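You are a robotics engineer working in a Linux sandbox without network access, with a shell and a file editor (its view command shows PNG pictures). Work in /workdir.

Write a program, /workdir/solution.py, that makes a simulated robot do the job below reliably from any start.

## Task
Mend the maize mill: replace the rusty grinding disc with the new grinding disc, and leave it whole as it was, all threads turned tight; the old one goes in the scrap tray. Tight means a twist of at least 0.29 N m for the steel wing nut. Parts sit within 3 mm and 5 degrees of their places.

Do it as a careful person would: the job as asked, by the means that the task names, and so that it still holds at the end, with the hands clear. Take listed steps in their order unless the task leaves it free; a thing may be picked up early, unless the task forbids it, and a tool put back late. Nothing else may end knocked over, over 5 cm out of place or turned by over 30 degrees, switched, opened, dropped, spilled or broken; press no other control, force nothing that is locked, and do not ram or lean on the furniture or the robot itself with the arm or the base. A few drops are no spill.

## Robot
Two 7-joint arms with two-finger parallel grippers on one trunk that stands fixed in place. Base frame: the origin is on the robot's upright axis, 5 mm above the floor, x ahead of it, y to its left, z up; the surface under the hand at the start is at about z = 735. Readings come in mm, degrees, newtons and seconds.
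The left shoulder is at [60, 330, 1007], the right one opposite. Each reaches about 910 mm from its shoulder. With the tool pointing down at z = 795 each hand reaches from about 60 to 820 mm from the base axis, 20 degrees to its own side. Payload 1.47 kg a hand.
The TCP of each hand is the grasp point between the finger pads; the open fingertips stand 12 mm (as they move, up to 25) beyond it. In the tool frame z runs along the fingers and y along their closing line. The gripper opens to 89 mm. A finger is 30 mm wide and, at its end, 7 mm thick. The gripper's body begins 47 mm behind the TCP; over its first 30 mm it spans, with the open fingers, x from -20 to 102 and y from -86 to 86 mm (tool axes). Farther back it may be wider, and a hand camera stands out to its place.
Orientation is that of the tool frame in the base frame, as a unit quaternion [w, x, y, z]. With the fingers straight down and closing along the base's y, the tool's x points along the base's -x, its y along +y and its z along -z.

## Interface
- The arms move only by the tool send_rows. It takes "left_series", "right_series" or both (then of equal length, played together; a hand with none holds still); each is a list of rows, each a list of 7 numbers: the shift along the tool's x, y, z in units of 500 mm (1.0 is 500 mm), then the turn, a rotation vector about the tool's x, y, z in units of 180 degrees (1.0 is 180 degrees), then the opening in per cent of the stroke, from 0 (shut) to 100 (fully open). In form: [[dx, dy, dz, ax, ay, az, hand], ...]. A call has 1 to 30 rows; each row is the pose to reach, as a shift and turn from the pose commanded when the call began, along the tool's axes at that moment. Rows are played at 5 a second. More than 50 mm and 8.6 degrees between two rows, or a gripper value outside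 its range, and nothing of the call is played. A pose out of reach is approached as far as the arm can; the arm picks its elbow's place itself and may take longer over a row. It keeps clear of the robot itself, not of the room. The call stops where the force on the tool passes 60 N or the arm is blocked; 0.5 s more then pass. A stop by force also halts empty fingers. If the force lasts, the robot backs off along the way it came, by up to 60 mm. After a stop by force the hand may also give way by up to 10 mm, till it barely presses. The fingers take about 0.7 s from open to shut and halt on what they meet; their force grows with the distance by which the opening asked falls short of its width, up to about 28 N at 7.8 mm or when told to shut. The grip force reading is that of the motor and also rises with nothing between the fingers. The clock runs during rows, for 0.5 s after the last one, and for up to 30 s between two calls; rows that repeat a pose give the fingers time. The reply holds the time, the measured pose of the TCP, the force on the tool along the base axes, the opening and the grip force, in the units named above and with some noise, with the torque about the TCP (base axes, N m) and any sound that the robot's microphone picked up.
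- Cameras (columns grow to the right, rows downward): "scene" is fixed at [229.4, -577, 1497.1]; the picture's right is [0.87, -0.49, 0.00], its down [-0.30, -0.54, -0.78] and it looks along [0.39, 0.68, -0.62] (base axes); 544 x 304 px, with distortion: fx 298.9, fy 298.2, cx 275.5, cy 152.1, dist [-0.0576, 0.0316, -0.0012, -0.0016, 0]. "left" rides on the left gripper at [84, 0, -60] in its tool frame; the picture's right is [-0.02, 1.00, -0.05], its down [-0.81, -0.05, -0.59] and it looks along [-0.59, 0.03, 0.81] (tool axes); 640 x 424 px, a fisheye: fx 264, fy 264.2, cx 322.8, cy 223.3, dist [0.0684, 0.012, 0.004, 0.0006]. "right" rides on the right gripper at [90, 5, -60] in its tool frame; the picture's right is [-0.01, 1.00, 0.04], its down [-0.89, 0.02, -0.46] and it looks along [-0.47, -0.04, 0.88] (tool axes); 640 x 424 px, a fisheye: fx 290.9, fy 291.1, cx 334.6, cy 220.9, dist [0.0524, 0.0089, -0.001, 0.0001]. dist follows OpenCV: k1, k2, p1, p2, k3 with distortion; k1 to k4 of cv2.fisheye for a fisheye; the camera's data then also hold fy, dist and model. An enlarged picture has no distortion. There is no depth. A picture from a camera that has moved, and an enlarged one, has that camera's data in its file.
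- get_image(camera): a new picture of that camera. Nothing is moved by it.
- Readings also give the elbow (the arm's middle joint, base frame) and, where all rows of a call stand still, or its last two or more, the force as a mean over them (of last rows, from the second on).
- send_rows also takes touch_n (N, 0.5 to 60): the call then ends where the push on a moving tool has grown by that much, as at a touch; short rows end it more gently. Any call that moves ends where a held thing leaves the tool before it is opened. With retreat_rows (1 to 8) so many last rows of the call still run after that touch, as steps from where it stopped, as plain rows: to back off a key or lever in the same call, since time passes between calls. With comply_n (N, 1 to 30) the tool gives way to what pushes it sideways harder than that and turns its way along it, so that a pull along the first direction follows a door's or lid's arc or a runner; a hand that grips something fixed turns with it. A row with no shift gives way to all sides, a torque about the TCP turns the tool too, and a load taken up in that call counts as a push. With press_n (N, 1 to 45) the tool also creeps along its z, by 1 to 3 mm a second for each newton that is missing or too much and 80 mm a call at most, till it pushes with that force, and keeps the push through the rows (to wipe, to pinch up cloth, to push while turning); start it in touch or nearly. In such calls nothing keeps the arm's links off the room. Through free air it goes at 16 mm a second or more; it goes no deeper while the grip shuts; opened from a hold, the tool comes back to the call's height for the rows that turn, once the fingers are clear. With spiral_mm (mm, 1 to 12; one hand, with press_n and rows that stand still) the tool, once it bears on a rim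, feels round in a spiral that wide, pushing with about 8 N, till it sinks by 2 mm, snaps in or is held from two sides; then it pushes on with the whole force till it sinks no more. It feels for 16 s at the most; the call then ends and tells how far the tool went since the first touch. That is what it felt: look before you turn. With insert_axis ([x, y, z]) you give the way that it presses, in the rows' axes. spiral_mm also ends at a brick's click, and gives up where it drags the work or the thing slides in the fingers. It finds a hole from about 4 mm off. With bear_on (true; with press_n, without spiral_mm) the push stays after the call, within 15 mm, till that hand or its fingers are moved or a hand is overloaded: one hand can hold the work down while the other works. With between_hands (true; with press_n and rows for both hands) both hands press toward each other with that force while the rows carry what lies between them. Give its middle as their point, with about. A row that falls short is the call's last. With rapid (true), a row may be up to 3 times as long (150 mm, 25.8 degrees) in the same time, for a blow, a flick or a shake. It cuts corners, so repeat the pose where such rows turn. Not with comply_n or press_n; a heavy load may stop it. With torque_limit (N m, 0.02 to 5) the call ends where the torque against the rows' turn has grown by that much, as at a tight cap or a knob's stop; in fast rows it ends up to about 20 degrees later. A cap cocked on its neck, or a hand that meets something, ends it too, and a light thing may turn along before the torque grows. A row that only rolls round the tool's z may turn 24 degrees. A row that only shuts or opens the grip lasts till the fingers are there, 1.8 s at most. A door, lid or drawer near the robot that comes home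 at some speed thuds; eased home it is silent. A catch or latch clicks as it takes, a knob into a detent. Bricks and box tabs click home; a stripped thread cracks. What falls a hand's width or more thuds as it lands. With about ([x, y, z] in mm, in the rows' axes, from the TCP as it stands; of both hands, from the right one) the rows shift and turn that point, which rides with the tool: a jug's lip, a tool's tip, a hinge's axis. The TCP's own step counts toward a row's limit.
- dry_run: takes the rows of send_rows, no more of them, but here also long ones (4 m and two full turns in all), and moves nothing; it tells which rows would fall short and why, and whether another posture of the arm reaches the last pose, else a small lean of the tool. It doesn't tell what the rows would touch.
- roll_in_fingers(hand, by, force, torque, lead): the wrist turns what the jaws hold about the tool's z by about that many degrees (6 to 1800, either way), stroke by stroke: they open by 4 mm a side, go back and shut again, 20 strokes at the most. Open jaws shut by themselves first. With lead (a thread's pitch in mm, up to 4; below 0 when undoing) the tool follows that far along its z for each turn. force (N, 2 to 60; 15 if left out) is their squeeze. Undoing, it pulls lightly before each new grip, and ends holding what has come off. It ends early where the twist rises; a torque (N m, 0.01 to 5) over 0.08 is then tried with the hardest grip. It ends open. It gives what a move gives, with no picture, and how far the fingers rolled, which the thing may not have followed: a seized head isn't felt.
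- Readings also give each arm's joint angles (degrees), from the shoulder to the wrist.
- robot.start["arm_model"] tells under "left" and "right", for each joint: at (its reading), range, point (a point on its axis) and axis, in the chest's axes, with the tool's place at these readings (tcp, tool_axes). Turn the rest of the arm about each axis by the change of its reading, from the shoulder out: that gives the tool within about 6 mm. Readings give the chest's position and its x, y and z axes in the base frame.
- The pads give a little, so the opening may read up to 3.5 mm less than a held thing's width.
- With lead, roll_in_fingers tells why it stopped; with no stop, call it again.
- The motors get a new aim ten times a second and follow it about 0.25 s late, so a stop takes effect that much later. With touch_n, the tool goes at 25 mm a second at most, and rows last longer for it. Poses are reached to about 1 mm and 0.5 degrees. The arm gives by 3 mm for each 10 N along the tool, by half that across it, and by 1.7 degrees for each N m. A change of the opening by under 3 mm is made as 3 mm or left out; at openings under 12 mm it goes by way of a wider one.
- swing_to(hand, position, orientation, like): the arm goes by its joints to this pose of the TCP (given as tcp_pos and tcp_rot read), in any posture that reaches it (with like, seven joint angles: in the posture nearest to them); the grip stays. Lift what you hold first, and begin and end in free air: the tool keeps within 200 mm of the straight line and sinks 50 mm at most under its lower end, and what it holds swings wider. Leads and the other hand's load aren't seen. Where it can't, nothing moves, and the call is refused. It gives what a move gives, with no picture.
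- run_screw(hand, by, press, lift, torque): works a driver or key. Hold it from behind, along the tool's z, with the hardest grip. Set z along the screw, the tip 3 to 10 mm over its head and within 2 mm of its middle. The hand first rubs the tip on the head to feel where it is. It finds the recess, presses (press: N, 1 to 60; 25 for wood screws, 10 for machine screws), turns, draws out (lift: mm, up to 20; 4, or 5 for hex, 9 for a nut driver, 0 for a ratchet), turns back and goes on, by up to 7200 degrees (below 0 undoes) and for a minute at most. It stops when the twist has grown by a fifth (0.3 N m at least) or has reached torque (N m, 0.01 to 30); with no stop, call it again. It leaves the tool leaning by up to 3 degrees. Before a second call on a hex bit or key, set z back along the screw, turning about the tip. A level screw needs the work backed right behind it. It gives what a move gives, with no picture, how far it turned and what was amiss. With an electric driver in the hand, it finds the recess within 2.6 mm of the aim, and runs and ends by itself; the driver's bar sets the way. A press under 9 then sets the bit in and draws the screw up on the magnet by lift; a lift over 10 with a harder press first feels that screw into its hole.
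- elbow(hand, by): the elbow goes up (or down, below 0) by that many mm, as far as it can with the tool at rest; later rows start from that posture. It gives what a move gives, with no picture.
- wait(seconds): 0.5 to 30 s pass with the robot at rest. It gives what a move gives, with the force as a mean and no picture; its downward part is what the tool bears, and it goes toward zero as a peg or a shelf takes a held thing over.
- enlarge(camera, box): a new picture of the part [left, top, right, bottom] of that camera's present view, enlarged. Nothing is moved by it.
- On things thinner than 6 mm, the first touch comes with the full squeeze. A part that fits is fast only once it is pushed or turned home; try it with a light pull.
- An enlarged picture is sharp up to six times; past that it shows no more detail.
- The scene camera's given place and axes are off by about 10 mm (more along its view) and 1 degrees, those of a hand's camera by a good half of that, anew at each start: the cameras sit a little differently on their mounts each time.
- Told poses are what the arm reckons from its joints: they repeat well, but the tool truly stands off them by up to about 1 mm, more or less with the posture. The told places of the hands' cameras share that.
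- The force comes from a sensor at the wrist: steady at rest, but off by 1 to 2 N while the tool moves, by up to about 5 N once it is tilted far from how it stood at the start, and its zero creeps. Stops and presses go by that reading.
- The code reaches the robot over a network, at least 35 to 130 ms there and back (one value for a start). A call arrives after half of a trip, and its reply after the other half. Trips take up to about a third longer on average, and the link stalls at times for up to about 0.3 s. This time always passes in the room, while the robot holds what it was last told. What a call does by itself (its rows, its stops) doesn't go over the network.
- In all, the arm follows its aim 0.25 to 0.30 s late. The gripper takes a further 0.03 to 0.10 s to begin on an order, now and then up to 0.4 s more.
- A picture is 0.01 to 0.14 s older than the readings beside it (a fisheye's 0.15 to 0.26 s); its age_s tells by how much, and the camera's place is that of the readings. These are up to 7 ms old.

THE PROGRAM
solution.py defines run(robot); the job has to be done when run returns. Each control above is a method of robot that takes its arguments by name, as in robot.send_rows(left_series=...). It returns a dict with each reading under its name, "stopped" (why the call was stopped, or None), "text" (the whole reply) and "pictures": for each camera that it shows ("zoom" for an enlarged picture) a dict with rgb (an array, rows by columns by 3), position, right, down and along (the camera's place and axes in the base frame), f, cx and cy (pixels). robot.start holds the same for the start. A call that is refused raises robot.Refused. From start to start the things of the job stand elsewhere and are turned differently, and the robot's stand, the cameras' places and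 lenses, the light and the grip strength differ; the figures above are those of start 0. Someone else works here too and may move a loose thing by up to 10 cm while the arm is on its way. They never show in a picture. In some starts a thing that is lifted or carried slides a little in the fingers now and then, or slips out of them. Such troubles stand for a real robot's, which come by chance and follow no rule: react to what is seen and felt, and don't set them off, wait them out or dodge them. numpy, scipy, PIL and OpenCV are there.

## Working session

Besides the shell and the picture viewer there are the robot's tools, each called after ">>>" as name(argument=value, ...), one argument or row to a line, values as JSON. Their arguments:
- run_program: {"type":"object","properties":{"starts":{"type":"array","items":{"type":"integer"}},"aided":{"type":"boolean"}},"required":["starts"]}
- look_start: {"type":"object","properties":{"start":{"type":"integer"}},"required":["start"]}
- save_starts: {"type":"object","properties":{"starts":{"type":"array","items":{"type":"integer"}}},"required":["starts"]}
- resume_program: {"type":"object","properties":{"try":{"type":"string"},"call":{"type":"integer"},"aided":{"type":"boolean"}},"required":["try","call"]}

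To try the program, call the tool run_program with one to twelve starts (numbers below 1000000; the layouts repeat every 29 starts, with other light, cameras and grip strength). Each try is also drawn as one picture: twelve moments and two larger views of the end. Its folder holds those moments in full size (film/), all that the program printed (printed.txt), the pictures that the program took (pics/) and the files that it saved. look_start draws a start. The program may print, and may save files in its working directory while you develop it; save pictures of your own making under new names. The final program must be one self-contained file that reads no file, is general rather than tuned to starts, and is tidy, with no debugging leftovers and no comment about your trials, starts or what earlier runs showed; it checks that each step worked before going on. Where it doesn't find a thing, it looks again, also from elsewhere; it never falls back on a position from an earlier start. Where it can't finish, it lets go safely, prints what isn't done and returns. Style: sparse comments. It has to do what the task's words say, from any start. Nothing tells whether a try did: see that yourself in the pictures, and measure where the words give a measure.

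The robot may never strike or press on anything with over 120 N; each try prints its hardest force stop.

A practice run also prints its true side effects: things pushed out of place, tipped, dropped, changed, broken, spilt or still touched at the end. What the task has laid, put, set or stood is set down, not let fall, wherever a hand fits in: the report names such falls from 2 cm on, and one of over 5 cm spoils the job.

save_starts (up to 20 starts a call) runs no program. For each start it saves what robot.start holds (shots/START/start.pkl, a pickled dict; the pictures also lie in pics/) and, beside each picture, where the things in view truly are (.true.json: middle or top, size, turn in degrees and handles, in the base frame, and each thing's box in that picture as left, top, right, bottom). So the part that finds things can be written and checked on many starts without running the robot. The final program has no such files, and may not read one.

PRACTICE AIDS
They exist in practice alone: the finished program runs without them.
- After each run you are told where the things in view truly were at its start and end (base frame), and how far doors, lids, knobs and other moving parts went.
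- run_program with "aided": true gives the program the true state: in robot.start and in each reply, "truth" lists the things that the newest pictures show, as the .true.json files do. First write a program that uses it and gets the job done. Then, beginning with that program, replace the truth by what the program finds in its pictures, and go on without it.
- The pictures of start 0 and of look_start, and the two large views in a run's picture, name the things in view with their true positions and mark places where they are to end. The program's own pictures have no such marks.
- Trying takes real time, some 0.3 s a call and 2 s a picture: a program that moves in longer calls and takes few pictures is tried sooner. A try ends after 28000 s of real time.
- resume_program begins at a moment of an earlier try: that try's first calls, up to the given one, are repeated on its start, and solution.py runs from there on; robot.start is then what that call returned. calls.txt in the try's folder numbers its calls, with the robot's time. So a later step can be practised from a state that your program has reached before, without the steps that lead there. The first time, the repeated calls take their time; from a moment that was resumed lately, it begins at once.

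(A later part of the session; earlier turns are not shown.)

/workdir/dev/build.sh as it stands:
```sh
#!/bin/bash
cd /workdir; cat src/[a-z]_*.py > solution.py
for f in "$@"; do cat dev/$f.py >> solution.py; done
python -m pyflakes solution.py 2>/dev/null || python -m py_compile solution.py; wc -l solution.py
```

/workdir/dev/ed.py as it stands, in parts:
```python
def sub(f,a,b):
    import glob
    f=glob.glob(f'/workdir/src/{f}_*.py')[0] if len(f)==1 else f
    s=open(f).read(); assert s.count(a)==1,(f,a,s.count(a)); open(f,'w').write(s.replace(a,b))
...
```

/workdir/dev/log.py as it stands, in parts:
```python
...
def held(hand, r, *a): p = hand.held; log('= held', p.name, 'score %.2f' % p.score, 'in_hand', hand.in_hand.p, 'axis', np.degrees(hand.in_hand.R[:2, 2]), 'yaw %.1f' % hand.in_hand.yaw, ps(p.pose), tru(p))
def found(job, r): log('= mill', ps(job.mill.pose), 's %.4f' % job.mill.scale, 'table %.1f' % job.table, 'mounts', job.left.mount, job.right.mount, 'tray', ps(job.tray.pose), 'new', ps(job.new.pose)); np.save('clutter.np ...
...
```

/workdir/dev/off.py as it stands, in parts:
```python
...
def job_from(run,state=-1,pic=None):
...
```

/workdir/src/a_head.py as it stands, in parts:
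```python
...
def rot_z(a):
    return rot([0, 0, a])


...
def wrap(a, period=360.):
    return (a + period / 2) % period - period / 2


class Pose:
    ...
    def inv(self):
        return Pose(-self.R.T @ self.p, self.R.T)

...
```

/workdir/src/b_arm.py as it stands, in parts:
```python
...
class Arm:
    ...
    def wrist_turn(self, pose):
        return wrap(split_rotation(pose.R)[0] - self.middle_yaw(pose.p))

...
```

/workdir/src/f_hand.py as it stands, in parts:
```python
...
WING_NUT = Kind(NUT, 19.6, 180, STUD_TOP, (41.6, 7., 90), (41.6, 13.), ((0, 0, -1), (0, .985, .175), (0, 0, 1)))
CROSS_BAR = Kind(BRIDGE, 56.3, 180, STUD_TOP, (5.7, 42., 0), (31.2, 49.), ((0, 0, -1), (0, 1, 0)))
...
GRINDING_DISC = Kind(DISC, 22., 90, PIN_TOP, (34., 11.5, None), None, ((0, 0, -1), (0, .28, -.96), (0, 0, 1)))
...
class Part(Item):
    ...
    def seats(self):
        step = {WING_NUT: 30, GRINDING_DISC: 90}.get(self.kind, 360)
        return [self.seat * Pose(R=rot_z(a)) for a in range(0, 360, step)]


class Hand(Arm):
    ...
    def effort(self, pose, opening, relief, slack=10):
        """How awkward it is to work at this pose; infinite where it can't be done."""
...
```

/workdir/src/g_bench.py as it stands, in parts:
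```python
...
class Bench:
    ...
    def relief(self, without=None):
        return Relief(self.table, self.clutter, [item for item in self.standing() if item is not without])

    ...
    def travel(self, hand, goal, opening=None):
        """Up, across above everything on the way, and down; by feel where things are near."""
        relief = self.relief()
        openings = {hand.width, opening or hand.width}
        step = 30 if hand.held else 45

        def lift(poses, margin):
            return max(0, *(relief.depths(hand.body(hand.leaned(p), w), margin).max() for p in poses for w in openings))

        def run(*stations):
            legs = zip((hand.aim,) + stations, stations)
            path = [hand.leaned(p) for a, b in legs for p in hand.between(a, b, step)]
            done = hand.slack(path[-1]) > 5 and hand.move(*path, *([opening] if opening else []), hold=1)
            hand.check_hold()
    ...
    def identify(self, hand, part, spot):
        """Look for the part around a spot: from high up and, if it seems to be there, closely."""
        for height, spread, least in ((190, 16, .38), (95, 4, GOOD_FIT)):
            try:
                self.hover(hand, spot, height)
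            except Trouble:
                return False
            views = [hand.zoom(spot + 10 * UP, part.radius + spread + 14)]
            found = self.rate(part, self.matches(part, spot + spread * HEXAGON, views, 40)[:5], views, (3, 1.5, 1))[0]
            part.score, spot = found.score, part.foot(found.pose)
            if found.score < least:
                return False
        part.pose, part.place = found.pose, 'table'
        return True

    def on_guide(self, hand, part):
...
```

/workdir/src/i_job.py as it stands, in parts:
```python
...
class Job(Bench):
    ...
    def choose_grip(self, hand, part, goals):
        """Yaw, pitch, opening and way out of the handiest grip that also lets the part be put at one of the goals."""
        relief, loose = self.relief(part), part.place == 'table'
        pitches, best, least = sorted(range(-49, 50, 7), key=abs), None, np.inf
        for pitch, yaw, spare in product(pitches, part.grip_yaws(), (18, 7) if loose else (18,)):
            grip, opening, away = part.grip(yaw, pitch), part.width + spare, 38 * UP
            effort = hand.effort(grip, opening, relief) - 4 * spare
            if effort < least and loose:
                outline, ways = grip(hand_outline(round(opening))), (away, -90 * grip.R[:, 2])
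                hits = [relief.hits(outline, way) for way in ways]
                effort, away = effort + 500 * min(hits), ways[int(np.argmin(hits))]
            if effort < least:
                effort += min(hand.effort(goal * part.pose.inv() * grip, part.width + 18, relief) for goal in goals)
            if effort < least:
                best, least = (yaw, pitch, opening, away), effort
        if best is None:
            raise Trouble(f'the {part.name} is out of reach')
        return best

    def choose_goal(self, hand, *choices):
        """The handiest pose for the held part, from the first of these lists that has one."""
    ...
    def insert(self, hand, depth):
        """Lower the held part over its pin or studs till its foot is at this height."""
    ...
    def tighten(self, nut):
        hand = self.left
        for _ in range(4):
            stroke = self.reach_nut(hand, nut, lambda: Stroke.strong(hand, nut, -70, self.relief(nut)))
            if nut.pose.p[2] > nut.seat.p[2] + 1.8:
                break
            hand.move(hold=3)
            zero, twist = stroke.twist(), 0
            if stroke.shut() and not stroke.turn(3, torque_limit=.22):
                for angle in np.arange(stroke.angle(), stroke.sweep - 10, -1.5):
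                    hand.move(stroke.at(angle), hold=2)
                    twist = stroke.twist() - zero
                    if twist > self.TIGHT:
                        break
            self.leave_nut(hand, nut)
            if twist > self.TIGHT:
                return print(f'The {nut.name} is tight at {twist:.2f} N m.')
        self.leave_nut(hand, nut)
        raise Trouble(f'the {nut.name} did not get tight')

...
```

```bash
cd /workdir && cat src/d_models.py && cat dev/ed.py dev/off.py dev/log.py
```

```text
# ---------------------------------------------------------------- the parts

STUD_X, STUD_TOP, PIN_TOP = 68., 176.8, 142.8
DISC_SEAT, CUP_SEAT, BRIDGE_SEAT, NUT_SEAT = 111.85, 133.85, 140., 162.
PITCH, THREAD_LENGTH = 1.25, 8.8
MILL_TOP, TRAY_SIZE, TRAY_FLOOR, TRAY_RIM = 196.3, 150., 4., 34.


def finger_shape():
    s = Shape(1.5)
    s.line((-15, .13, -4), (-15, .13, -32))
    s.line((-11, .13, -.6), (11, .13, -.6))
    s.line((16, 7.03, -4), (16, 7.03, -12))
    s.line((8, 14, -14), (8, 14, -34))
    s.spacing = .4
    s.line((14.8, 2.7, -.65), (14.8, 6.3, -.65))
    s.box((-15, 15), (.3, 6.8), (-45, -1), False)
    s.box((-7.5, 7.5), (6, 13.5), (-70, -12), False)
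    return s


def mill_shape():
    s = Shape()
    s.cone(44.95, 106.9, 44.95, 111.75)
    s.cone(48, 99.9, 48, 106.9)
    for side in (-1, 1):
        s.box((side * 40, side * 79.3), (-11.4, 11.4), (96, 103.6))
        s.cone(9.35, 103.6, 9.35, BRIDGE_SEAT, side * STUD_X)
        s.cone(3.95, BRIDGE_SEAT, 3.95, 175.5, side * STUD_X)
        s.circle(3, STUD_TOP, side * STUD_X)
    s.box((-7, 7), (-7, 7), (111.75, 130.1))
    s.cone(4.8, 130.1, 4.8, 141)
    s.circle(3.6, PIN_TOP)
    return s


def base_shape():
    """The mill's barrel, and boxes round the board, the cradle's two blocks, the column, hopper neck and clamp."""
    s = Shape()
    s.cone(30, 44, 30, 100)
    for box in (((-56, 56), (-180, 84), (0, 16)), ((-49, 49), (-30, 30), (16, 44)), ((-26, 26), (-116, -94), (16, 46)),
                ((-12, 12), (-127, 0), (44, 68)), ((-22, 22), (30, 65), (33, 78)), ((-39, 34), (-175, -117), (49, 63))):
        s.box(*box, False)
    return s


def disc_shape():
    s = Shape(clarity=.92)
    s.cone(44.95, 0, 44.95, 5)
    s.cone(17, 6.5, 17, 22)
    for a in range(45, 360, 90):
        for y in (-1.7, 1.7):
            s.line(rot_z(a) @ (19, y, 7.8), rot_z(a) @ (40.5, y, 7.8))
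    s.spacing = .6
    for z in (0, 22):
        s.loop([rot_z(a) @ (7.5, 7.5, z) for a in range(0, 360, 90)])
    return s


def cup_shape():
    s = Shape(1.)
    s.cone(11.93, 0, 11.93, 15.75)
    s.cone(11.93, 15.75, 6, 18.4, rims=(False, False))
    s.circle(11.93, 9.85)
    s.circle(5.4, 0)
    return s


def bridge_shape():
    s = Shape(clarity=.8)
    for side in (-1, 1):
        s.cone(11.88, 0, 11.88, 22, side * STUD_X)
        for z in (0, 22):
            s.circle(4.5, z, side * STUD_X)
        for z in (14.1, 20.8):
            s.line((-60, side * 10.83, z), (60, side * 10.83, z))
    s.box((-62, 62), (-10.83, 10.83), (14.1, 20.8), False)
    s.cone(10.9, 22, 9, 29.2)
    s.cone(3.9, 29.2, 3.9, 40.8, rims=(False, False))
    s.box((-15.6, 15.6), (-2.85, 2.85), (40.8, 56.3))
    return s


def nut_shape():
    s = Shape(1.)
    s.cone(9.5, 0, 7.55, 11)
    for z in (0, 11):
        s.circle(4.4, z)
    wing = (8.5, .3), (20.6, 10.7), (19.9, 19.5), (13, 19.6), (6.9, 10.4)
    for side in (-1, 1):
        s.prism([(side * r, -1.83, z) for r, z in wing], vec(0, 3.66, 0))
    return s


def tray_shape():
    s, h = Shape(), TRAY_SIZE / 2
    for a in range(0, 360, 90):
        s.prism([rot_z(a) @ (x, y, 0) for x, y in ((h - 4, -h), (h, -h), (h, h), (h - 4, h))], TRAY_RIM * UP, False)
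    s.box((-h, h), (-h, h), (0, TRAY_FLOOR - 1), False)
    return s


FINGER, MILL, BASE, DISC = finger_shape(), mill_shape(), base_shape(), disc_shape()
CUP, BRIDGE, NUT, TRAY = cup_shape(), bridge_shape(), nut_shape(), tray_shape()


def stack_shape(*layers):
    """The mill with parts on its axis, each given as (shape, height)."""
    s = Shape()
    for shape, z in ((MILL, 0),) + layers:
        s.edge(shape.points + z * UP, shape.tangents)
        s.cones += [(x, r0, z0 + z, r1, z1 + z) for x, r0, z0, r1, z1 in shape.cones]
        s.hulls += [corners + z * UP for corners in shape.hulls]
        s.solids += [np.c_[p[:, :3], p[:, 3] - z * p[:, 2]] for p in shape.solids]
    return s


WHOLE_MILL = stack_shape((DISC, DISC_SEAT), (CUP, CUP_SEAT), (BRIDGE, BRIDGE_SEAT))
def sub(f,a,b):
    import glob
    f=glob.glob(f'/workdir/src/{f}_*.py')[0] if len(f)==1 else f
    s=open(f).read(); assert s.count(a)==1,(f,a,s.count(a)); open(f,'w').write(s.replace(a,b))
def between(f,a,b,new):
    import glob
    f=glob.glob(f'/workdir/src/{f}_*.py')[0] if len(f)==1 else f
    s=open(f).read(); assert s.count(a)==1,(f,a,s.count(a)); i=s.index(a); j=s.index(b,i) if b else len(s); open(f,'w').write(s[:i]+new+s[j:])
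import sys,glob,pickle,types
sys.path.insert(0,'/workdir/dev')
from lib import *
ns=src(*'abcdefghi'); globals().update(ns)
def job_from(run,state=-1,pic=None):
    fs=sorted(glob.glob(f'/workdir/runs/{run}/state*.pkl')); s0=pickle.load(open(fs[0],'rb')); s=pickle.load(open(fs[state],'rb'))
    j=Job(types.SimpleNamespace(start=s0['start'],Refused=Exception))
    j.table,j.clutter=s['table'],s['clutter']; j.mill=mill=Item(MILL,Pose(*s['mill'][:2]),s['mill'][2]); j.base=Item(BASE,mill.pose,mill.scale); j.tray=Item(TRAY,Pose(*s['tray'][:2]),s['tray'][2])
    j.nuts=[Part(n+' wing nut',WING_NUT,mill,(x,0,NUT_SEAT)) for n,x in (('near',-STUD_X),('far',STUD_X))]
    j.bridge=Part('bridge',CROSS_BAR,mill,BRIDGE_SEAT*UP); j.cup=Part('brass cup',THRUST_CUP,mill,CUP_SEAT*UP)
    j.old,j.new=(Part(n+' disc',GRINDING_DISC,mill,DISC_SEAT*UP) for n in('rusty','new'))
    j.parts=[*j.nuts,j.bridge,j.cup,j.old,j.new]
    for p,(a,R,pl) in zip(j.parts,s['parts']): p.pose,p.place=Pose(a,R),pl
    j.left.mount[:],j.right.mount[:]=s['mounts']
    if pic is not None:
        d=load(sorted(glob.glob(f'/workdir/runs/{run}/v*.pkl'))[pic])
        for p,it in zip(j.parts,d['items'][1:]): p.pose=Pose(it[1],it[2])
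    return j
def view_of(run,k):
    d=load(f'/workdir/runs/{run}/v{k:03d}.pkl'); v=View(d,Pose(d['tool_p'],d['tool_R']),d['width'],d['mount']); v.d=d; return v
import json
def raw_pic(f):
    d=json.load(open(f[:-3]+'json')); d['rgb']=cv2.imread(f)[...,::-1]; return d
def raw_job(run):
    s=pickle.load(open(f'/workdir/shots/{run.split("start")[1]}/start.pkl','rb'))
    for c in ('left','right'): s['pictures'][c]=raw_pic(f'/workdir/runs/{run}/pics/000_{c}.png')
    return Job(types.SimpleNamespace(start=s,Refused=Exception))
def raw_view(hand,run,n,width=STROKE):
    f=glob.glob(f'/workdir/runs/{run}/pics/{n:03d}_*.png')[0]; d=json.load(open(f[:-3]+'json')); d['rgb']=cv2.imread(f)[...,::-1]
    hand.width=width; return hand.view(d)


# ---- development logging
import pickle, traceback, time, re
np.set_printoptions(suppress=True, precision=2, linewidth=250)
LOG = open('log.txt', 'w'); ST = dict(t=0., n=0, pic=0, depth=0, truth=None)
def log(*a): print('%6.1f %3d' % (ST['t'], ST['n']), ' ' * ST['depth'] + ' '.join(str(v) for v in a), file=LOG, flush=True)
def ps(p): return '%s y%.1f t%.1f' % (np.round(p.p, 1), p.yaw, p.tilt)
class Spy:
    def __init__(s, r): s.r = r; s.start = r.start; s.Refused = r.Refused
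    def __getattr__(s, k):
        f = getattr(s.r, k)
        def g(**kw):
            try: o = f(**kw)
            except Exception as e: log('REFUSED', k, e); raise
            ST['n'] += 1; ST['t'] = o.get('time_s', ST['t'])
            if o.get('truth'):
                ST['truth'] = o['truth']
                for t in o['truth']:
                    c = np.array(t.get('centre', t.get('top')), float); L = ST.setdefault('last', {}).setdefault(t['name'], [])
                    if not any(np.linalg.norm(c - q) < 10 for q in L):
                        hs = [h.held.name for j in JOB for h in (j.left, j.right) if h.held]
                        if L and not any(h.split()[-1] in t['name'] and ('disc' not in h or h.split()[0] in t['name']) for h in hs): log('NEWPLACE', t['name'], L[-1], '->', c, 'tilt', t.get('tilt'))
                        L.append(c)
            if k not in ('get_image', 'enlarge'):
                h = kw.get('hand') or ('left' if 'left_series' in kw else 'right')
                ex = [l for l in o['text'].split('\n') if not l.startswith(('left_', 'right_', 'chest', 'time', 'stops so'))]
                log('.', k[:4], h[0], len(kw.get(h + '_series', [])), {a: b for a, b in kw.items() if 'series' not in a and a not in ('hand', 'insert_axis')} or '', o[h + '_tcp_pos'], 'w', o[h + '_grip_width'], 'f', o[h + '_ft_force'], 'm', o[h + '_moment'], 'q', [int(q) for q in o[h + '_joint angles']], re.sub(r'\w+ joints allow[^]]*]', '', ' / '.join(ex))[:260])
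            return o
        return g
def traced(cls, name, after=None):
    f = getattr(cls, name)
    def g(self, *a, **k):
        log('>', name, *[getattr(v, 'name', None) or getattr(v, 'side', None) or (np.round(v.p, 1) if isinstance(v, Pose) else round(v, 1) if isinstance(v, (int, float)) else '') for v in a]); ST['depth'] += 1
        try: r = f(self, *a, **k)
        except Trouble as e: log('TROUBLE', e); raise
        finally: ST['depth'] -= 1
        if after: after(self, r, *a)
        return r
    setattr(cls, name, g)
def tru(part):
    key = {'near': 'nut', 'far': 'nut', 'brass': 'cup'}.get(part.name.split()[0], part.name.split()[0])
    c = [t for t in ST['truth'] or [] if key in t['name']]
    if not c: return ''
    t = min(c, key=lambda t: np.linalg.norm(t['centre'] - part.pose.p))
    return 'TRUE d %s y%s t%s' % (np.round(part.pose.p - [*t['centre'][:2], t['foot_top_z'][0]], 1), t['yaw'], t['tilt'])
_view = Hand.view
def view(self, picture):
    v = _view(self, picture); d = dict(picture); d['rgb'] = cv2.imencode('.jpg', v.rgb, [cv2.IMWRITE_JPEG_QUALITY, 95])[1]
    d.update(tool_p=v.tool.p, tool_R=v.tool.R, width=v.width, side=self.side, mount=self.mount.copy(), truth=ST['truth'], table=JOB[0].table,
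             items=[(getattr(i, 'name', 'mill'), i.pose.p, i.pose.R, i.scale) for i in [JOB[0].mill, *JOB[0].parts] if i], held=self.held and self.held.name)
    pickle.dump(d, open('v%03d.pkl' % ST['pic'], 'wb')); log('pic', ST['pic']); ST['pic'] += 1
    return v
Hand.view = view
def seen(job, r, hand, part, *a): log('= seen', r, part.name, 'score %.2f' % part.score, ps(part.pose), tru(part))
def held(hand, r, *a): p = hand.held; log('= held', p.name, 'score %.2f' % p.score, 'in_hand', hand.in_hand.p, 'axis', np.degrees(hand.in_hand.R[:2, 2]), 'yaw %.1f' % hand.in_hand.yaw, ps(p.pose), tru(p))
def found(job, r): log('= mill', ps(job.mill.pose), 's %.4f' % job.mill.scale, 'table %.1f' % job.table, 'mounts', job.left.mount, job.right.mount, 'tray', ps(job.tray.pose), 'new', ps(job.new.pose)); np.save('clutter.npy', job.clutter.astype(np.float16))
def inserted(job, r, hand, *a): p = hand.held; log('= inserted', p.name, 'off seat', (hand.pose * hand.in_hand).p - p.seat.p)
def aimed(job, r, hand, *a): p = hand.held; log('= aimed', p.name, 'off seat', (hand.pose * hand.in_hand).p - p.seat.p, ps(hand.pose * hand.in_hand))
traced(Hand, 'inspect', held)
for n, f in dict(observe=seen, search=seen, identify=seen, on_guide=seen, look_for_tray=lambda j, r, *a: log('= tray', ps(j.tray.pose), j.tray.score), find_everything=found, insert=inserted, aim_over_seat=aimed, choose_grip=lambda j, r, *a: log('= grip', r)).items(): traced(Job, n, f)
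for n in 'travel take set_down remove scrap install unscrew screw_on tighten feel_table park stand_up reach_nut'.split(): traced(Job, n)
traced(Arm, 'swing')
traced(Job, 'nooks', lambda j, r, *a: log('spots', r))
traced(Job, 'rate', lambda j, r, *a: len(r) == 5 and log('rated %.2f' % r[0].score, ps(r[0].pose)))
traced(Job, 'strangers', lambda j, r, *a: log('spots', r))
_tw = Stroke.twist
def tw(self): t = _tw(self); log('twist %.3f angle %.1f w %.1f' % (t, self.angle(), self.hand.width)); return t
Stroke.twist = tw
_att = Job.attempt
def att(self, step, *a):
    if not self.tray: return _att(self, step, *a)
    r = self.left.robot; self.left.robot = self.right.robot = None
    st = dict(table=self.table, clutter=self.clutter, mill=(self.mill.pose.p, self.mill.pose.R, self.mill.scale), tray=(self.tray.pose.p, self.tray.pose.R, self.tray.scale),
              parts=[(p.pose.p, p.pose.R, p.place) for p in self.parts], mounts=(self.left.mount, self.right.mount), start={k: v for k, v in r.start.items()} if not ST.get('saved') else None); ST['saved'] = 1
    st['start'] or ST['n'] != ST.get('sn') or st.clear(); ST['sn'] = ST['n']; st and pickle.dump(st, open('state%03d.pkl' % ST['n'], 'wb')); self.left.robot = self.right.robot = r
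    return _att(self, step, *a)
Job.attempt = att
JOB = []
_init = Job.__init__
def init(self, robot): JOB.append(self); _init(self, robot)
Job.__init__ = init
_att2 = Job.attempt
def att2(self, *a):
    try: return _att2(self, *a)
    except Trouble: raise
    except Exception: log(traceback.format_exc()); raise
Job.attempt = att2
_run = run
def run(robot):
    try: _run(Spy(robot))
    except Exception: log(traceback.format_exc()); print(traceback.format_exc()[-300:])
    log('END')
```

```bash
cd /workdir && cat src/c_vision.py src/e_table.py
```

```text
# ---------------------------------------------------------------- edge models and their fit

class Shape:
    """Sharp edges, round bodies (for their outlines) and convex solids (for what they hide).

    clarity scales the score of a fit: a large shape never shows all its edges, nor is it matched by chance.
    """

    def __init__(self, spacing=2., clarity=1.):
        self.spacing, self.clarity = spacing, clarity
        self.points, self.tangents = np.zeros((0, 3)), np.zeros((0, 3))
        self.cones, self.solids, self.hulls = [], [], []

    def edge(self, points, tangents):
        self.points = np.vstack([self.points, points])
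        self.tangents = np.vstack([self.tangents, np.broadcast_to(tangents, points.shape)])

    def spread(self, length, least=1):
        n = max(least, int(length / self.spacing + .37))
        return (np.arange(n)[:, None] + .5) / n

    def line(self, a, b):
        a, b = vec(*a), vec(*b)
        self.edge(a + self.spread(np.linalg.norm(b - a)) * (b - a), unit(b - a))

    def loop(self, corners):
        for a, b in zip(corners, np.roll(corners, 1, 0)):
            self.line(a, b)

    def circle(self, r, z, x=0.):
        a = 2 * np.pi * self.spread(2 * np.pi * r, 24)
        self.edge(np.c_[x + r * np.cos(a), r * np.sin(a), z + 0 * a], np.c_[-np.sin(a), np.cos(a), 0 * a])

    def solid(self, corners):
        self.hulls.append(corners)
        self.solids.append(np.unique(np.round(ConvexHull(corners).equations, 4), axis=0))

    def cone(self, r0, z0, r1, z1, x=0., rims=(True, True)):
        for r, z, wanted in ((r0, z0, rims[0]), (r1, z1, rims[1])):
            if wanted:
                self.circle(r, z, x)
        self.cones.append((x, r0, z0, r1, z1))
        a = np.arange(20) * np.pi / 10
        self.solid(np.vstack([np.c_[x + r * np.cos(a), r * np.sin(a), z + 0 * a] for r, z in ((r0, z0), (r1, z1))]))

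    def prism(self, face, depth, edges=True):
        face = np.array(face, float)
        if edges:
            self.loop(face)
            self.loop(face + depth)
            for p in face:
                self.line(p, p + depth)
        self.solid(np.vstack([face, face + depth]))

    def box(self, xs, ys, zs, edges=True):
        face = [(xs[i], ys[j], zs[0]) for i, j in ((0, 0), (1, 0), (1, 1), (0, 1))]
        self.prism(face, vec(0, 0, zs[1] - zs[0]), edges)

    def edges_from(self, eye):
        points, tangents = [self.points], [self.tangents]
        for x, r0, z0, r1, z1 in self.cones:
            d = eye[:2] - (x, 0)
            cosine = (r0 + (r1 - r0) * (eye[2] - z0) / (z1 - z0)) / max(np.hypot(*d), 1e-6)
            if abs(cosine) < .95:
                for side in (-1, 1):
                    a = np.arctan2(d[1], d[0]) + side * np.arccos(cosine)
                    lo, hi = (vec(x + r * np.cos(a), r * np.sin(a), z) for r, z in ((r0, z0), (r1, z1)))
                    t = self.spread(abs(z1 - z0))
                    points.append(lo + t * (hi - lo))
                    tangents.append(unit(hi - lo) + 0 * t)
        return np.vstack(points), np.vstack(tangents)

    def hides(self, eye, points, shrink=.25):
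        hidden = np.zeros(len(points), bool)
        for planes in self.solids:
            at_eye = planes[:, :3] @ eye + planes[:, 3] + shrink
            slope = (points - eye) @ planes[:, :3].T
            t = -at_eye / np.where(np.abs(slope) < 1e-9, 1e-9, slope)
            hidden |= np.where(slope <= -1e-9, t, 0).max(1).clip(0) < np.where(slope > -1e-9, t, 1).min(1).clip(None, 1)
        return hidden


class Item:
    """A shape at a pose. play is the spread allowed in a fit: shift, turn (along axes) and size."""

    def __init__(self, shape, pose, scale=1., play=None, axes=None):
        self.shape, self.pose, self.scale = shape, pose, scale
        self.play = np.zeros(7)
        if play is not None:
            self.play[:len(play)] = play
        self.axes = np.eye(3) if axes is None else axes
        self.score = 0.

    def local(self, points):
        return self.pose.inv()(points) / self.scale

    def world(self, points):
        return self.pose(np.asarray(points) * self.scale)

    def corners(self):
        return self.world(np.vstack(self.shape.hulls))

    def guess(self, pose=None, play=None, axes=None):
        return Item(self.shape, pose or self.pose, self.scale, play, axes)

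    def hides(self, eye, points, shrink=.25):
        return self.shape.hides(self.local(eye), self.local(points), shrink)

    def contains(self, points, margin=0):
        points = self.local(points)
        return np.any([np.all(points @ planes[:, :3].T + planes[:, 3] < margin, 1) for planes in self.shape.solids], 0)

    def visible_edges(self, eye, others=()):
        points, tangents = self.shape.edges_from(self.local(eye))
        keep = ~self.shape.hides(self.local(eye), points)
        points, tangents = self.world(points[keep]), tangents[keep] @ self.pose.R.T
        keep = np.linalg.norm(np.cross(tangents, unit(points - eye)), axis=1) > .25
        for other in others:
            if other is not self:
                keep &= ~other.hides(eye, points)
        return points[keep], tangents[keep]

    def share_seen(self, views, others):
        seen, whole = (sum(len(self.visible_edges(v.camera.p, o)[0]) for v in views) for o in (others, ()))
        return seen / max(whole, 1)


class View:
    """A picture of a hand camera. mount holds its shift and turn against its told place."""

    def __init__(self, picture, tool, width, mount):
        self.rgb, self.tool, self.width, self.mount = np.ascontiguousarray(picture['rgb']), tool, width, mount
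        u, _, vt = np.linalg.svd(np.c_[picture['right'], picture['down'], picture['along']])
        self.told = Pose(picture['position'], u @ vt)
        self.focal = vec(picture['f'], picture.get('fy', picture['f']))
        self.centre = vec(picture['cx'], picture['cy'])
        self.lens = picture['dist'] if picture.get('model') == 'fisheye' else None
        self.size = vec(*self.rgb.shape[1::-1])
        self.smoothed, self.carried = {}, []

    @property
    def camera(self):
        return Pose(self.told.p + self.tool.R @ self.mount[:3], rot(self.tool.R @ self.mount[3:]) @ self.told.R)

    def mount_effect(self, points, across):
        """How far points seem to move along a direction for a change of each mount term."""
        return -np.c_[across @ self.tool.R, np.radians(np.cross(points - self.camera.p, across)) @ self.tool.R]

    def bend(self, angle):
        return angle * (1 + sum(k * angle ** (2 * i + 2) for i, k in enumerate(self.lens)))

    def pixels(self, rays):
        if self.lens is None:
            return rays[..., :2] / np.maximum(rays[..., 2:], 1e-3) * self.focal + self.centre
        off = np.maximum(np.linalg.norm(rays[..., :2], axis=-1, keepdims=True), 1e-9)
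        return rays[..., :2] / off * self.bend(np.arctan2(off, rays[..., 2:])) * self.focal + self.centre

    def project(self, points):
        return self.pixels(self.camera.inv()(points))

    def inside(self, pixels, border=3):
        return np.all((pixels > border) & (pixels < self.size - 1 - border), axis=-1)

    def image(self, blur):
        """Smoothed picture on a scale where contrast hardly depends on brightness."""
        blur = float(2 ** (np.round(2 * np.log2(max(blur, 1.))) / 2))
        if blur not in self.smoothed:
            self.smoothed = {blur: np.log(cv2.GaussianBlur(self.rgb.astype(np.float32), (0, 0), .8 * blur) + 25)}
        return self.smoothed[blur], blur

    def shows_brass(self, item):
        points = item.world(item.shape.points)
        colours = sample(self.rgb, self.project(.6 * points + .4 * points.mean(0))) + 5.
        return np.median(colours[:, 2] / colours.sum(1)) < .21

    def fingers(self):
        place = Pose([0, self.width / 2, tip_reach(self.width)])
        return [Item(FINGER, self.tool * Pose(R=rot_z(a)) * place) for a in (0, 180)]


def sample(image, pixels):
    flat = pixels.reshape(-1, 2).astype(np.float32)
    grid = np.resize(flat, (-(-len(flat) // 1024), 1024, 2))
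    values = cv2.remap(image, grid, None, cv2.INTER_LINEAR, borderMode=cv2.BORDER_REPLICATE)
    return values.reshape((-1,) + image.shape[2:])[:len(flat)].reshape(pixels.shape[:-1] + image.shape[2:])


def edge_candidates(view, points, tangents, reach):
    """For each model point: the strongest picture edges across it, as offsets in mm along a direction."""
    at = view.project(points)
    keep = view.inside(at)
    points, tangents, at = points[keep], tangents[keep], at[keep]
    if len(points) < 3:
        return None
    across = unit(np.cross(tangents, points - view.camera.p))
    along = unit(view.project(points + .1 * tangents) - at)
    normal = np.c_[-along[:, 1], along[:, 0]]
    gain = np.sum((view.project(points + .1 * across) - at) * normal, 1) / .1
    density = float(np.median(np.abs(gain)))
    image, step = view.image(max(reach * density / 16, .2 * density))
    n = int(np.ceil(reach * density / step)) + 3
    line = at[:, None] + step * np.arange(-n, n + 1)[None, :, None] * normal[:, None]
    profile = sum(sample(image, line + k * step * along[:, None]) for k in (-1.5, 0, 1.5)) / 3
    slope = np.linalg.norm(profile[:, 2:] - profile[:, :-2], axis=2)
    lo, mid, hi = slope[:, :-2], slope[:, 1:-1], slope[:, 2:]
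    offset = np.arange(2 - n, n - 1) + .5 * (lo - hi) / np.minimum(lo - 2 * mid + hi, -1e-9)
    strength = np.where((mid > lo) & (mid >= hi), mid ** 2 / (mid ** 2 + .1 ** 2), 0)
    best = np.argsort(-strength, 1)[:, :5]
    offset, strength = np.take_along_axis(offset, best, 1).clip(-n, n), np.take_along_axis(strength, best, 1)
    return points, across, offset * step / gain[:, None], strength, np.full(len(points), step / density)


def match_weights(offset, strength, shift, spread):
    """Soft choice among each point's candidate edges: the offset aimed at and the trust in it."""
    near = strength * np.exp(-.5 * ((offset - shift[:, None]) / spread[:, None]) ** 2)
    total = near.sum(1)
    return (near * offset).sum(1) / np.maximum(total, 1e-12), total / (total + .15), near.max(1)


def fit(items, views, reaches=(6, 3, 1.5), around=(), calibrate=False):
    """Move the items (and, to calibrate, the camera mount) till their edges lie on the pictures' edges."""
    mount = views[0].mount
    play = np.concatenate([i.play for i in items] + [vec(5, 5, 5, .8, .8, .8) * calibrate])
    free = play > 0
    moved = np.r_[np.zeros(7 * len(items)), mount]
    for reach in reaches:
        blocks = []
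        for view in views:
            eye, fingers = view.camera.p, view.fingers()
            scene = [*items, *around, *fingers]
            for k, item in enumerate(items + fingers * calibrate):
                found = edge_candidates(view, *item.visible_edges(eye, scene), reach)
                if found is None:
                    continue
                points, across = found[:2]
                J = np.zeros((len(points), len(play)))
                if k < len(items):
                    arm = points - item.pose.p
                    J[:, 7 * k:7 * k + 7] = np.c_[across @ item.axes, np.radians(np.cross(arm, across)) @ item.axes,
                                                  np.sum(arm * across, 1)]
                J[:, -6:] = view.mount_effect(points, across)
                blocks.append((J[:, free], *found[2:], np.full(len(points), k)))
        for item in items:
            item.score = 0.
        if not blocks:
            break
        J, offset, strength, grain, owner = (np.concatenate(b) for b in zip(*blocks))
        change = np.zeros(free.sum())
        for width in np.geomspace(.5, .15, 10) * reach:
            spread = np.maximum(width, .7 * grain)
            goal, trust, _ = match_weights(offset, strength, J @ change, spread)
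            weight = trust / (3 * spread) ** 2
            change = np.linalg.solve((J.T * weight) @ J + np.diag(play[free] ** -2.),
                                     (J.T * weight) @ goal - moved[free] / play[free] ** 2)
        support = match_weights(offset, strength, J @ change, np.maximum(.4, grain))[2]
        step = np.zeros(len(play))
        step[free] = change
        moved += step
        mount += step[-6:]
        for k, item in enumerate(items):
            d = step[7 * k:7 * k + 7]
            item.pose = Pose(item.pose.p + item.axes @ d[:3], rot(item.axes @ d[3:6]) @ item.pose.R)
            item.scale *= 1 + d[6]
            item.score = float(support[owner == k].sum() / (np.sum(owner == k) + 10)) / item.shape.clarity
    return items[0] if items else None


def best_fit(guesses, views, reaches=(6, 3), around=()):
    """The guess that fits best after each has been fitted roughly and the best three finely."""
    rough = sorted((fit([g], views, reaches, around) for g in guesses), key=lambda g: -g.score)
    return max((fit([g], views, (3, 1.5, 1), around) for g in rough[:3]), key=lambda g: g.score)


def calibrate_on_fingers(views):
    """Set the camera's mount from where the dark fingers show in its pictures."""
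    mount = views[0].mount
    shifts = np.mgrid[-18:19:2, -18:19:2, -18:19:2].reshape(3, -1).T.astype(float)
    contrast = np.zeros(len(shifts))
    for view in views:
        grey = np.log(cv2.GaussianBlur(view.rgb.max(2).astype(np.float32), (0, 0), 3).clip(25, 110))
        camera = view.camera
        for finger in view.fingers():
            points, tangents = finger.visible_edges(camera.p)
            out = unit(np.cross(tangents, points - camera.p))
            out *= np.sign(np.sum(out * (points - finger.world([0, 4, -20])), 1))[:, None]
            for side in (-1, 1):
                rays = camera.inv()(points + 1.5 * side * out) - (shifts @ view.tool.R.T @ camera.R)[:, None]
                contrast += side * sample(grey, view.pixels(rays)).sum(1)
    mount[:3] += shifts[contrast.argmax()]
    fit([], views, (3, 2, 1.2, 1), calibrate=True)


# ---------------------------------------------------------------- the table and what stands on it

CORNER, EXTENT = vec(200, -660), vec(800, 1440)
CELL, TALLEST, TABLE_GUESS = 4., 304, 738.
OFF_TABLE = 1.  # stands in height maps for the space before the front edge


def level_grid(cell, z):
    x, y = np.meshgrid(*(c + np.arange(0, e, cell) for c, e in zip(CORNER, EXTENT)), indexing='ij')
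    return np.stack([x, y, np.full(x.shape, z)], -1)


def cells_of(points):
    cells = np.clip(np.round((points[..., :2] - CORNER) / CELL), 0, EXTENT / CELL - 1).astype(int)
    return cells[..., 0], cells[..., 1]


def table_pixels(view, table):
    """Mask of the pixels that show bare table: its usual colour, and free of edges."""
    spots = view.project(level_grid(16, table)[5:40, 12:70].reshape(-1, 3))
    spots = spots[view.inside(spots)]
    if len(spots) < 20:
        return np.zeros(view.rgb.shape[:2], np.float32)
    smooth = cv2.GaussianBlur(view.rgb.astype(np.float32), (0, 0), 1) + 5
    shares = smooth / smooth.sum(2, keepdims=True)
    colours = sample(shares, spots)
    usual = np.median(colours, 0)
    for radius in (.1, .05, .03):
        weights = np.exp(-np.sum((colours - usual) ** 2, 1) / radius ** 2) + 1e-12
        usual = weights @ colours / weights.sum()
    off = np.linalg.norm(shares - usual, axis=2)
    slope = np.linalg.norm(np.gradient(np.dstack([np.log(smooth + 35), 7 * shares]), axis=(0, 1)), axis=(0, 3))
    labels, n = ndimage.label(ndimage.binary_opening((off < .04) & (slope < .04), iterations=2))
    index = np.arange(1, n + 1)
    good = (ndimage.mean(off, labels, index) < .035) & (np.bincount(labels.ravel())[1:] > 2500)
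    return np.r_[False, good][labels].astype(np.float32)


def peaks(values, cell, apart, count):
    """Table positions of the highest local maxima of a map."""
    values, found = values.copy(), []
    for _ in range(count):
        i, j = np.unravel_index(values.argmax(), values.shape)
        if values[i, j] <= 0:
            break
        found.append(CORNER + cell * vec(i, j))
        cv2.circle(values, (int(j), int(i)), int(apart / cell), 0, -1)
    return found


def spot_response(image, inner, outer):
    """Mean within the inner radius less the mean in a ring around it (in cells)."""
    n = int(outer[1]) + 1
    r = np.hypot(*np.mgrid[-n:n + 1, -n:n + 1])
    core, ring = r <= inner, (r >= outer[0]) & (r <= outer[1])
    return cv2.filter2D(image.astype(np.float32), -1, core / core.sum() - ring / ring.sum())


def redness(views, grid):
    """For each view, how much redder than the table it shows each point; masked where it doesn't show it."""
    maps = []
    for view in views:
        image = np.log(cv2.GaussianBlur(view.rgb.astype(np.float32), (0, 0), .8) + 12)
        eye, pixels = view.camera.p, view.project(grid)
        seen = view.inside(pixels) & (unit(eye - grid)[..., 2] > .5) & (grid[..., 0] > 250)
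        for item in [*view.carried, *view.fingers()]:
            seen[seen] = ~item.hides(eye, grid[seen], -3)
        red = np.ma.array(sample(image[..., 0] - image[..., 1], pixels), mask=~seen)
        maps.append(red - np.ma.median(red))
    return np.ma.stack(maps)


def rusty_spots(views, z):
    """Places where the views agree on a reddish round of a disc's size at this height."""
    red = redness(views, level_grid(3, z))
    return peaks(spot_response(red.filled(0).sum(0) / np.maximum(red.count(0), 4), 14, (17, 21)), 3, 60, 5)


def find_tray(views, table, sizes, near=None):
    """The red square frame that the views agree on, or None."""
    grid = level_grid(3, table)
    likely = (grid[..., 0] > 300) & (near is None or np.linalg.norm(grid - near, axis=2) < 160)
    red = redness(views, np.stack([grid + share * TRAY_RIM * UP for share in (.45, 1)])).min(1) > .2
    evidence = np.sign(np.ma.where(red, 1., -2.).filled(0).sum(0)).astype(np.float32)
    best = None
    for size in sizes:
        n = int(size / 3)
        cells = np.dstack([*np.mgrid[-n:n + 1, -n:n + 1], np.zeros((2 * n + 1,) * 2)]) * 3
        for yaw in range(0, 90, 5):
            r = np.abs(cells @ rot_z(yaw)).max(2) - size / 2
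            frame, ring = np.clip(.5 - r / 3, 0, 1) * (r > -18), (r > 1.5) & (r < 15)
            response = cv2.filter2D(evidence, -1, frame / frame.sum() - ring / ring.sum()) * likely / 2
            at = np.unravel_index(response.argmax(), response.shape)
            if best is None or response[at] > best.score:
                best = Item(TRAY, upright(grid[at], yaw), size / TRAY_SIZE)
                best.score = float(response[at])
    return best if best.score > .55 else None


class TableMap:
    """What may be occupied above the table: all that no view shows against bare table."""

    def __init__(self, views, table):
        self.table, self.views = table, views
        self.masks = [table_pixels(view, table) for view in views]

    def heights(self):
        grid = level_grid(CELL, self.table)
        footprint = ndimage.binary_opening(self.occupied(level_grid(CELL / 2, self.table + 4)), iterations=2)
        in_front = np.logical_and.accumulate(footprint[::2, ::2] | (grid[..., 0] < 250)) & (grid[..., 0] < 380)
        below = footprint[::2, ::2] & ~ndimage.binary_dilation(in_front, iterations=2)
        overhang = ndimage.binary_dilation(below, iterations=5)
        heights = OFF_TABLE * in_front.astype(np.float32)
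        for z in range(4, TALLEST, 8):
            below[below] = self.occupied(grid[below] + z * UP)
            heights[below] = z + 4
            below = ndimage.binary_dilation(below) & overhang
        return heights

    def occupied(self, points):
        result = np.ones(points.shape[:-1], bool)
        for view, mask in zip(self.views, self.masks):
            if result.any():
                pixels = view.project(points[result])
                result[result] = ~(view.inside(pixels) & (sample(mask, pixels) > .5))
        return result

    def spots(self, height, inner, outer, count):
        """Places where something of about this size stands free at this height."""
        response = spot_response(self.occupied(level_grid(2, self.table + height)), inner / 2, vec(*outer) / 2)
        return peaks(response - .3, 2, 2 * inner + 10, count)


def paint(heights, corners, value, grow=0):
    """Set a height map to a value under these points."""
    outline = cv2.convexHull(np.round(16 * (corners[:, 1::-1] - CORNER[::-1]) / CELL).astype(np.int32))
    cv2.fillConvexPoly(heights, outline, float(value), shift=4)
    if grow:
        cv2.polylines(heights, [outline], True, float(value), int(2 * grow / CELL), shift=4)


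class Relief:
    """Heights of all that stands on the table, grown by several margins."""
    WEIGHTS = {4: 6., 12: 1.5, 20: .4, 28: .15}

    def __init__(self, table, clutter, items):
        self.table, self.clutter, self.items, self.grown = table, clutter, items, {}
        known = np.zeros_like(clutter)
        for corners in sorted((i.world(h) for i in items for h in i.shape.hulls), key=lambda c: c[:, 2].max()):
            paint(known, corners, corners[:, 2].max() - table)
        self.heights = np.maximum(clutter, known)
        for margin in self.WEIGHTS:
            n = int(margin / CELL)
            grown = cv2.dilate(self.heights, (np.hypot(*np.mgrid[-n:n + 1, -n:n + 1]) < n + .5).astype(np.uint8))
            self.grown[margin] = table + np.where(grown > 0, grown + min(margin, 20), 0)

    def depths(self, points, margin):
        """How far each point lies under the grown relief."""
        return self.grown[margin][cells_of(points)] - points[..., 2]

    def crowding(self, points):
        return sum(w * np.clip(self.depths(points, m) / 10, 0, 2).sum() for m, w in self.WEIGHTS.items())

    def hits(self, points, shift):
        """How many of the points meet something if they make this shift and then go straight up."""
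        paths = points + np.linspace(0, 1, 12)[:, None, None] * shift
        low = self.depths(paths, 4) > 7
        covered, near = low[-1].copy(), paths[low]
        in_clutter = self.table + self.clutter[cells_of(near)] > near[:, 2] + 3
        low[low] = np.any([in_clutter] + [item.contains(near, 2) for item in self.items], 0)
        return np.sum(low.any(0) | covered)

    def room(self, above=0):
        """Distance from each cell to the nearest thing higher than this."""
        return CELL * ndimage.distance_transform_edt(np.pad(self.heights <= above, 1))[1:-1, 1:-1]
```

```bash
cd /workdir && grep -n -i -E "trying|giving|not done|bridge" runs/025_start345/printed.txt | cut -c1-220 | head -70; ls runs/025_start345 | head -30
```

```text
1:Trying again: the far wing nut slipped out of the fingers.
2:Trying again: the bridge slipped out of the fingers.
3:Trying again: the bridge is out of reach.
4:Trying again: the bridge is out of reach.
5:Trying again: the bridge is out of reach.
6:Trying again: the bridge is out of reach.
7:Trying again: the bridge is out of reach.
8:Trying again: the bridge is out of reach.
9:Giving up: the bridge is out of reach.
10:Not done: put on the bridge; screw on the near wing nut; screw on the far wing nut; go over the near wing nut again.
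calls.txt
clutter.npy
film
film.png
log.txt
pics
printed.txt
solution.py
state056.pkl
state126.pkl
state244.pkl
state259.pkl
state274.pkl
state290.pkl
state317.pkl
state337.pkl
state356.pkl
state420.pkl
state423.pkl
v000.pkl
v001.pkl
v002.pkl
v003.pkl
v004.pkl
v005.pkl
v006.pkl
v007.pkl
v008.pkl
v009.pkl
v010.pkl
```

```bash
cd /workdir && cp -r src dev/src_v3 && python - <<'E'
import sys; sys.path.insert(0,'dev')
from ed import *
sub('f','''        step = {WING_NUT: 30, GRINDING_DISC: 90}.get(self.kind, 360)
        return [self.seat * Pose(R=rot_z(a)) for a in range(0, 360, step)]
''','''        step = 30 if self.kind is WING_NUT else self.kind.symmetry or 360
        return [self.seat * Pose(R=rot_z(a)) for a in range(0, 360, step)]

    def reluctance(self, goal):
        """The bridge fits either way round, but is better kept as it was."""
        return 15 * (self.kind is CROSS_BAR and abs(wrap(goal.yaw - self.seat.yaw)) > 150)
''')
sub('g','''        part.pose, part.place = found.pose, 'table'
        return True
''','''        alike = found.pose, found.pose * Pose(R=rot_z(180))
        part.pose, part.place = max(alike, key=lambda p: p.R[:, 0] @ part.pose.R[:, 0]), 'table'
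        return True
''')
sub('i','''                effort += min(hand.effort(goal * part.pose.inv() * grip, part.width + 18, relief) for goal in goals)
''','''                hold = part.pose.inv() * grip
                effort += min(hand.effort(g * hold, part.width + 18, relief) + part.reluctance(g) for g in goals)
''')
sub('i','''        relief = self.relief()
        for goals in choices:
            efforts = [hand.effort(goal * hand.in_hand.inv(), hand.width + 14, relief, 3) for goal in goals]
''','''        relief, hold = self.relief(), hand.in_hand.inv()
        for goals in choices:
            efforts = [hand.effort(g * hold, hand.width + 14, relief, 3) + hand.held.reluctance(g) for g in goals]
''')
sub('i','nut.seat.p[2] + 1.8:','nut.seat.p[2] + 2.5:')
E
cd dev && cat > t31.py <<'E'
from off import *
import time
j=job_from('025_start345')
b=j.bridge
print(b.pose.p,b.pose.yaw,b.seat.yaw,b.place)
t=time.time(); g=j.choose_grip(j.left,b,b.seats()); print(g,time.time()-t)
grip=b.grip(g[0],g[1]); h=j.left
h.held=b; h.in_hand=grip.inv()*b.pose; h.width=b.width; b.place='hand'
goal=j.choose_goal(h,b.seats()); print(goal.yaw, h.wrist_turn(grip), h.wrist_turn(goal*h.in_hand.inv()))
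# other runs: does the bridge keep its way round?
import os
for run in sorted(os.listdir('/workdir/runs')):
    if not run.startswith(('024','025')): continue
    fs=sorted(glob.glob(f'/workdir/runs/{run}/state*.pkl'))
    for k in range(len(fs)):
        j=job_from(run,k); b=j.bridge; h=j.left
        if b.place=='table' and j.cup.place=='mill' and j.new.place=='mill':
            g=j.choose_grip(h,b,b.seats()); grip=b.grip(g[0],g[1]); h.held=b; h.in_hand=grip.inv()*b.pose; h.width=b.width; b.place='hand'
            goal=j.choose_goal(h,b.seats()); r=j.relief()
            print(run,'rev',round(abs(wrap(goal.yaw-b.seat.yaw))),'pitch',g[1],'turns',round(h.wrist_turn(grip)),round(h.wrist_turn(goal*h.in_hand.inv())),[round(h.effort(s*h.in_hand.inv(),20,r,3),1) for s in b.seats()])
            break
E
python t31.py
```

```text
[393.9  -91.11 738.01] 128.06293170530324 -3.1415569756152144 table
(np.float64(128.06293170530324), 0, np.float64(23.461919591101406), array([ 0.,  0., 38.])) 0.02708911895751953
176.8584430243848 -0.3549637300775146 16.57415834798732
024_start320 rev 0 pitch 7 turns 7 30 [np.float64(8.8), inf]
024_start321 rev 0 pitch 0 turns 14 17 [np.float64(0.3), np.float64(14.6)]
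024_start323 rev 0 pitch 0 turns 3 29 [np.float64(0.6), np.float64(8.6)]
024_start324 rev 0 pitch 0 turns 0 19 [np.float64(3.8), np.float64(13.5)]
024_start325 rev 0 pitch 0 turns 6 29 [np.float64(0.6), np.float64(8.3)]
024_start327 rev 0 pitch 0 turns -10 16 [np.float64(0.3), inf]
024_start328 rev 0 pitch 0 turns -12 17 [np.float64(0.3), inf]
024_start341 rev 0 pitch 0 turns -12 17 [np.float64(0.3), np.float64(14.7)]
024_start342 rev 0 pitch 0 turns 15 17 [np.float64(0.3), inf]
024_start343 rev 0 pitch 0 turns -13 33 [np.float64(0.7), np.float64(6.2)]
025_start344 rev 0 pitch 0 turns -7 24 [np.float64(0.5), np.float64(11.2)]
025_start345 rev 0 pitch 0 turns 5 17 [np.float64(0.3), inf]
025_start346 rev 0 pitch 0 turns -10 23 [np.float64(0.5), np.float64(11.6)]
025_start347 rev 0 pitch 0 turns 6 26 [np.float64(0.5), np.float64(10.1)]
025_start348 rev 0 pitch 0 turns -6 19 [np.float64(0.4), np.float64(13.6)]
025_start351 rev 0 pitch 0 turns -10 23 [np.float64(0.8), np.float64(11.7)]
025_start355 rev 0 pitch 0 turns 3 31 [np.float64(0.6), np.float64(7.7)]
025_start358 rev 0 pitch 0 turns 8 26 [np.float64(0.5), np.float64(10.1)]
025_start361 rev 0 pitch 0 turns -5 17 [np.float64(0.3), inf]
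025_start363 rev 0 pitch 0 turns -8 20 [np.float64(0.4), np.float64(13.0)]
025_start366 rev 0 pitch 0 turns -10 13 [np.float64(0.3), inf]
025_start368 rev 0 pitch 0 turns -3 23 [np.float64(0.5), np.float64(11.4)]
```

```bash
cd /workdir && dev/build.sh && awk 'length>120' solution.py; grep -n -E "pickle|open\(|truth|log\(" solution.py | head; grep -n "#" solution.py | head -30
```

```text
1803 solution.py
449:            self.smoothed = {blur: np.log(cv2.GaussianBlur(self.rgb.astype(np.float32), (0, 0), .8 * blur) + 25)}
561:        grey = np.log(cv2.GaussianBlur(view.rgb.max(2).astype(np.float32), (0, 0), 3).clip(25, 110))
725:    slope = np.linalg.norm(np.gradient(np.dstack([np.log(smooth + 35), 7 * shares]), axis=(0, 1)), axis=(0, 3))
756:        image = np.log(cv2.GaussianBlur(view.rgb.astype(np.float32), (0, 0), .8) + 12)
91:# ---------------------------------------------------------------- arms
282:# ---------------------------------------------------------------- edge models and their fit
574:# ---------------------------------------------------------------- the parts
694:# ---------------------------------------------------------------- the table and what stands on it
698:OFF_TABLE = 1.  # stands in height maps for the space before the front edge
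871:# ---------------------------------------------------------------- parts and hands
876:    symmetry: int  # 0 if round
877:    guide: float  # top of the stud or pin that it goes over
878:    grip: tuple  # standing: width, height of the fingertips, tool yaw against the part (None for any)
879:    fallen_grip: tuple  # closing along its x: width, place on its axis
880:    rests: tuple  # its directions that may point down when it lies still
1056:# ---------------------------------------------------------------- finding things and moving among them
1355:# ---------------------------------------------------------------- turning wing nuts
1424:# ---------------------------------------------------------------- the job
1455:    # ---- picking up and setting down
1590:    # ---- taking apart
1623:    # ---- putting together
1671:    # ---- the wing nuts
1752:    # ---- the whole
```

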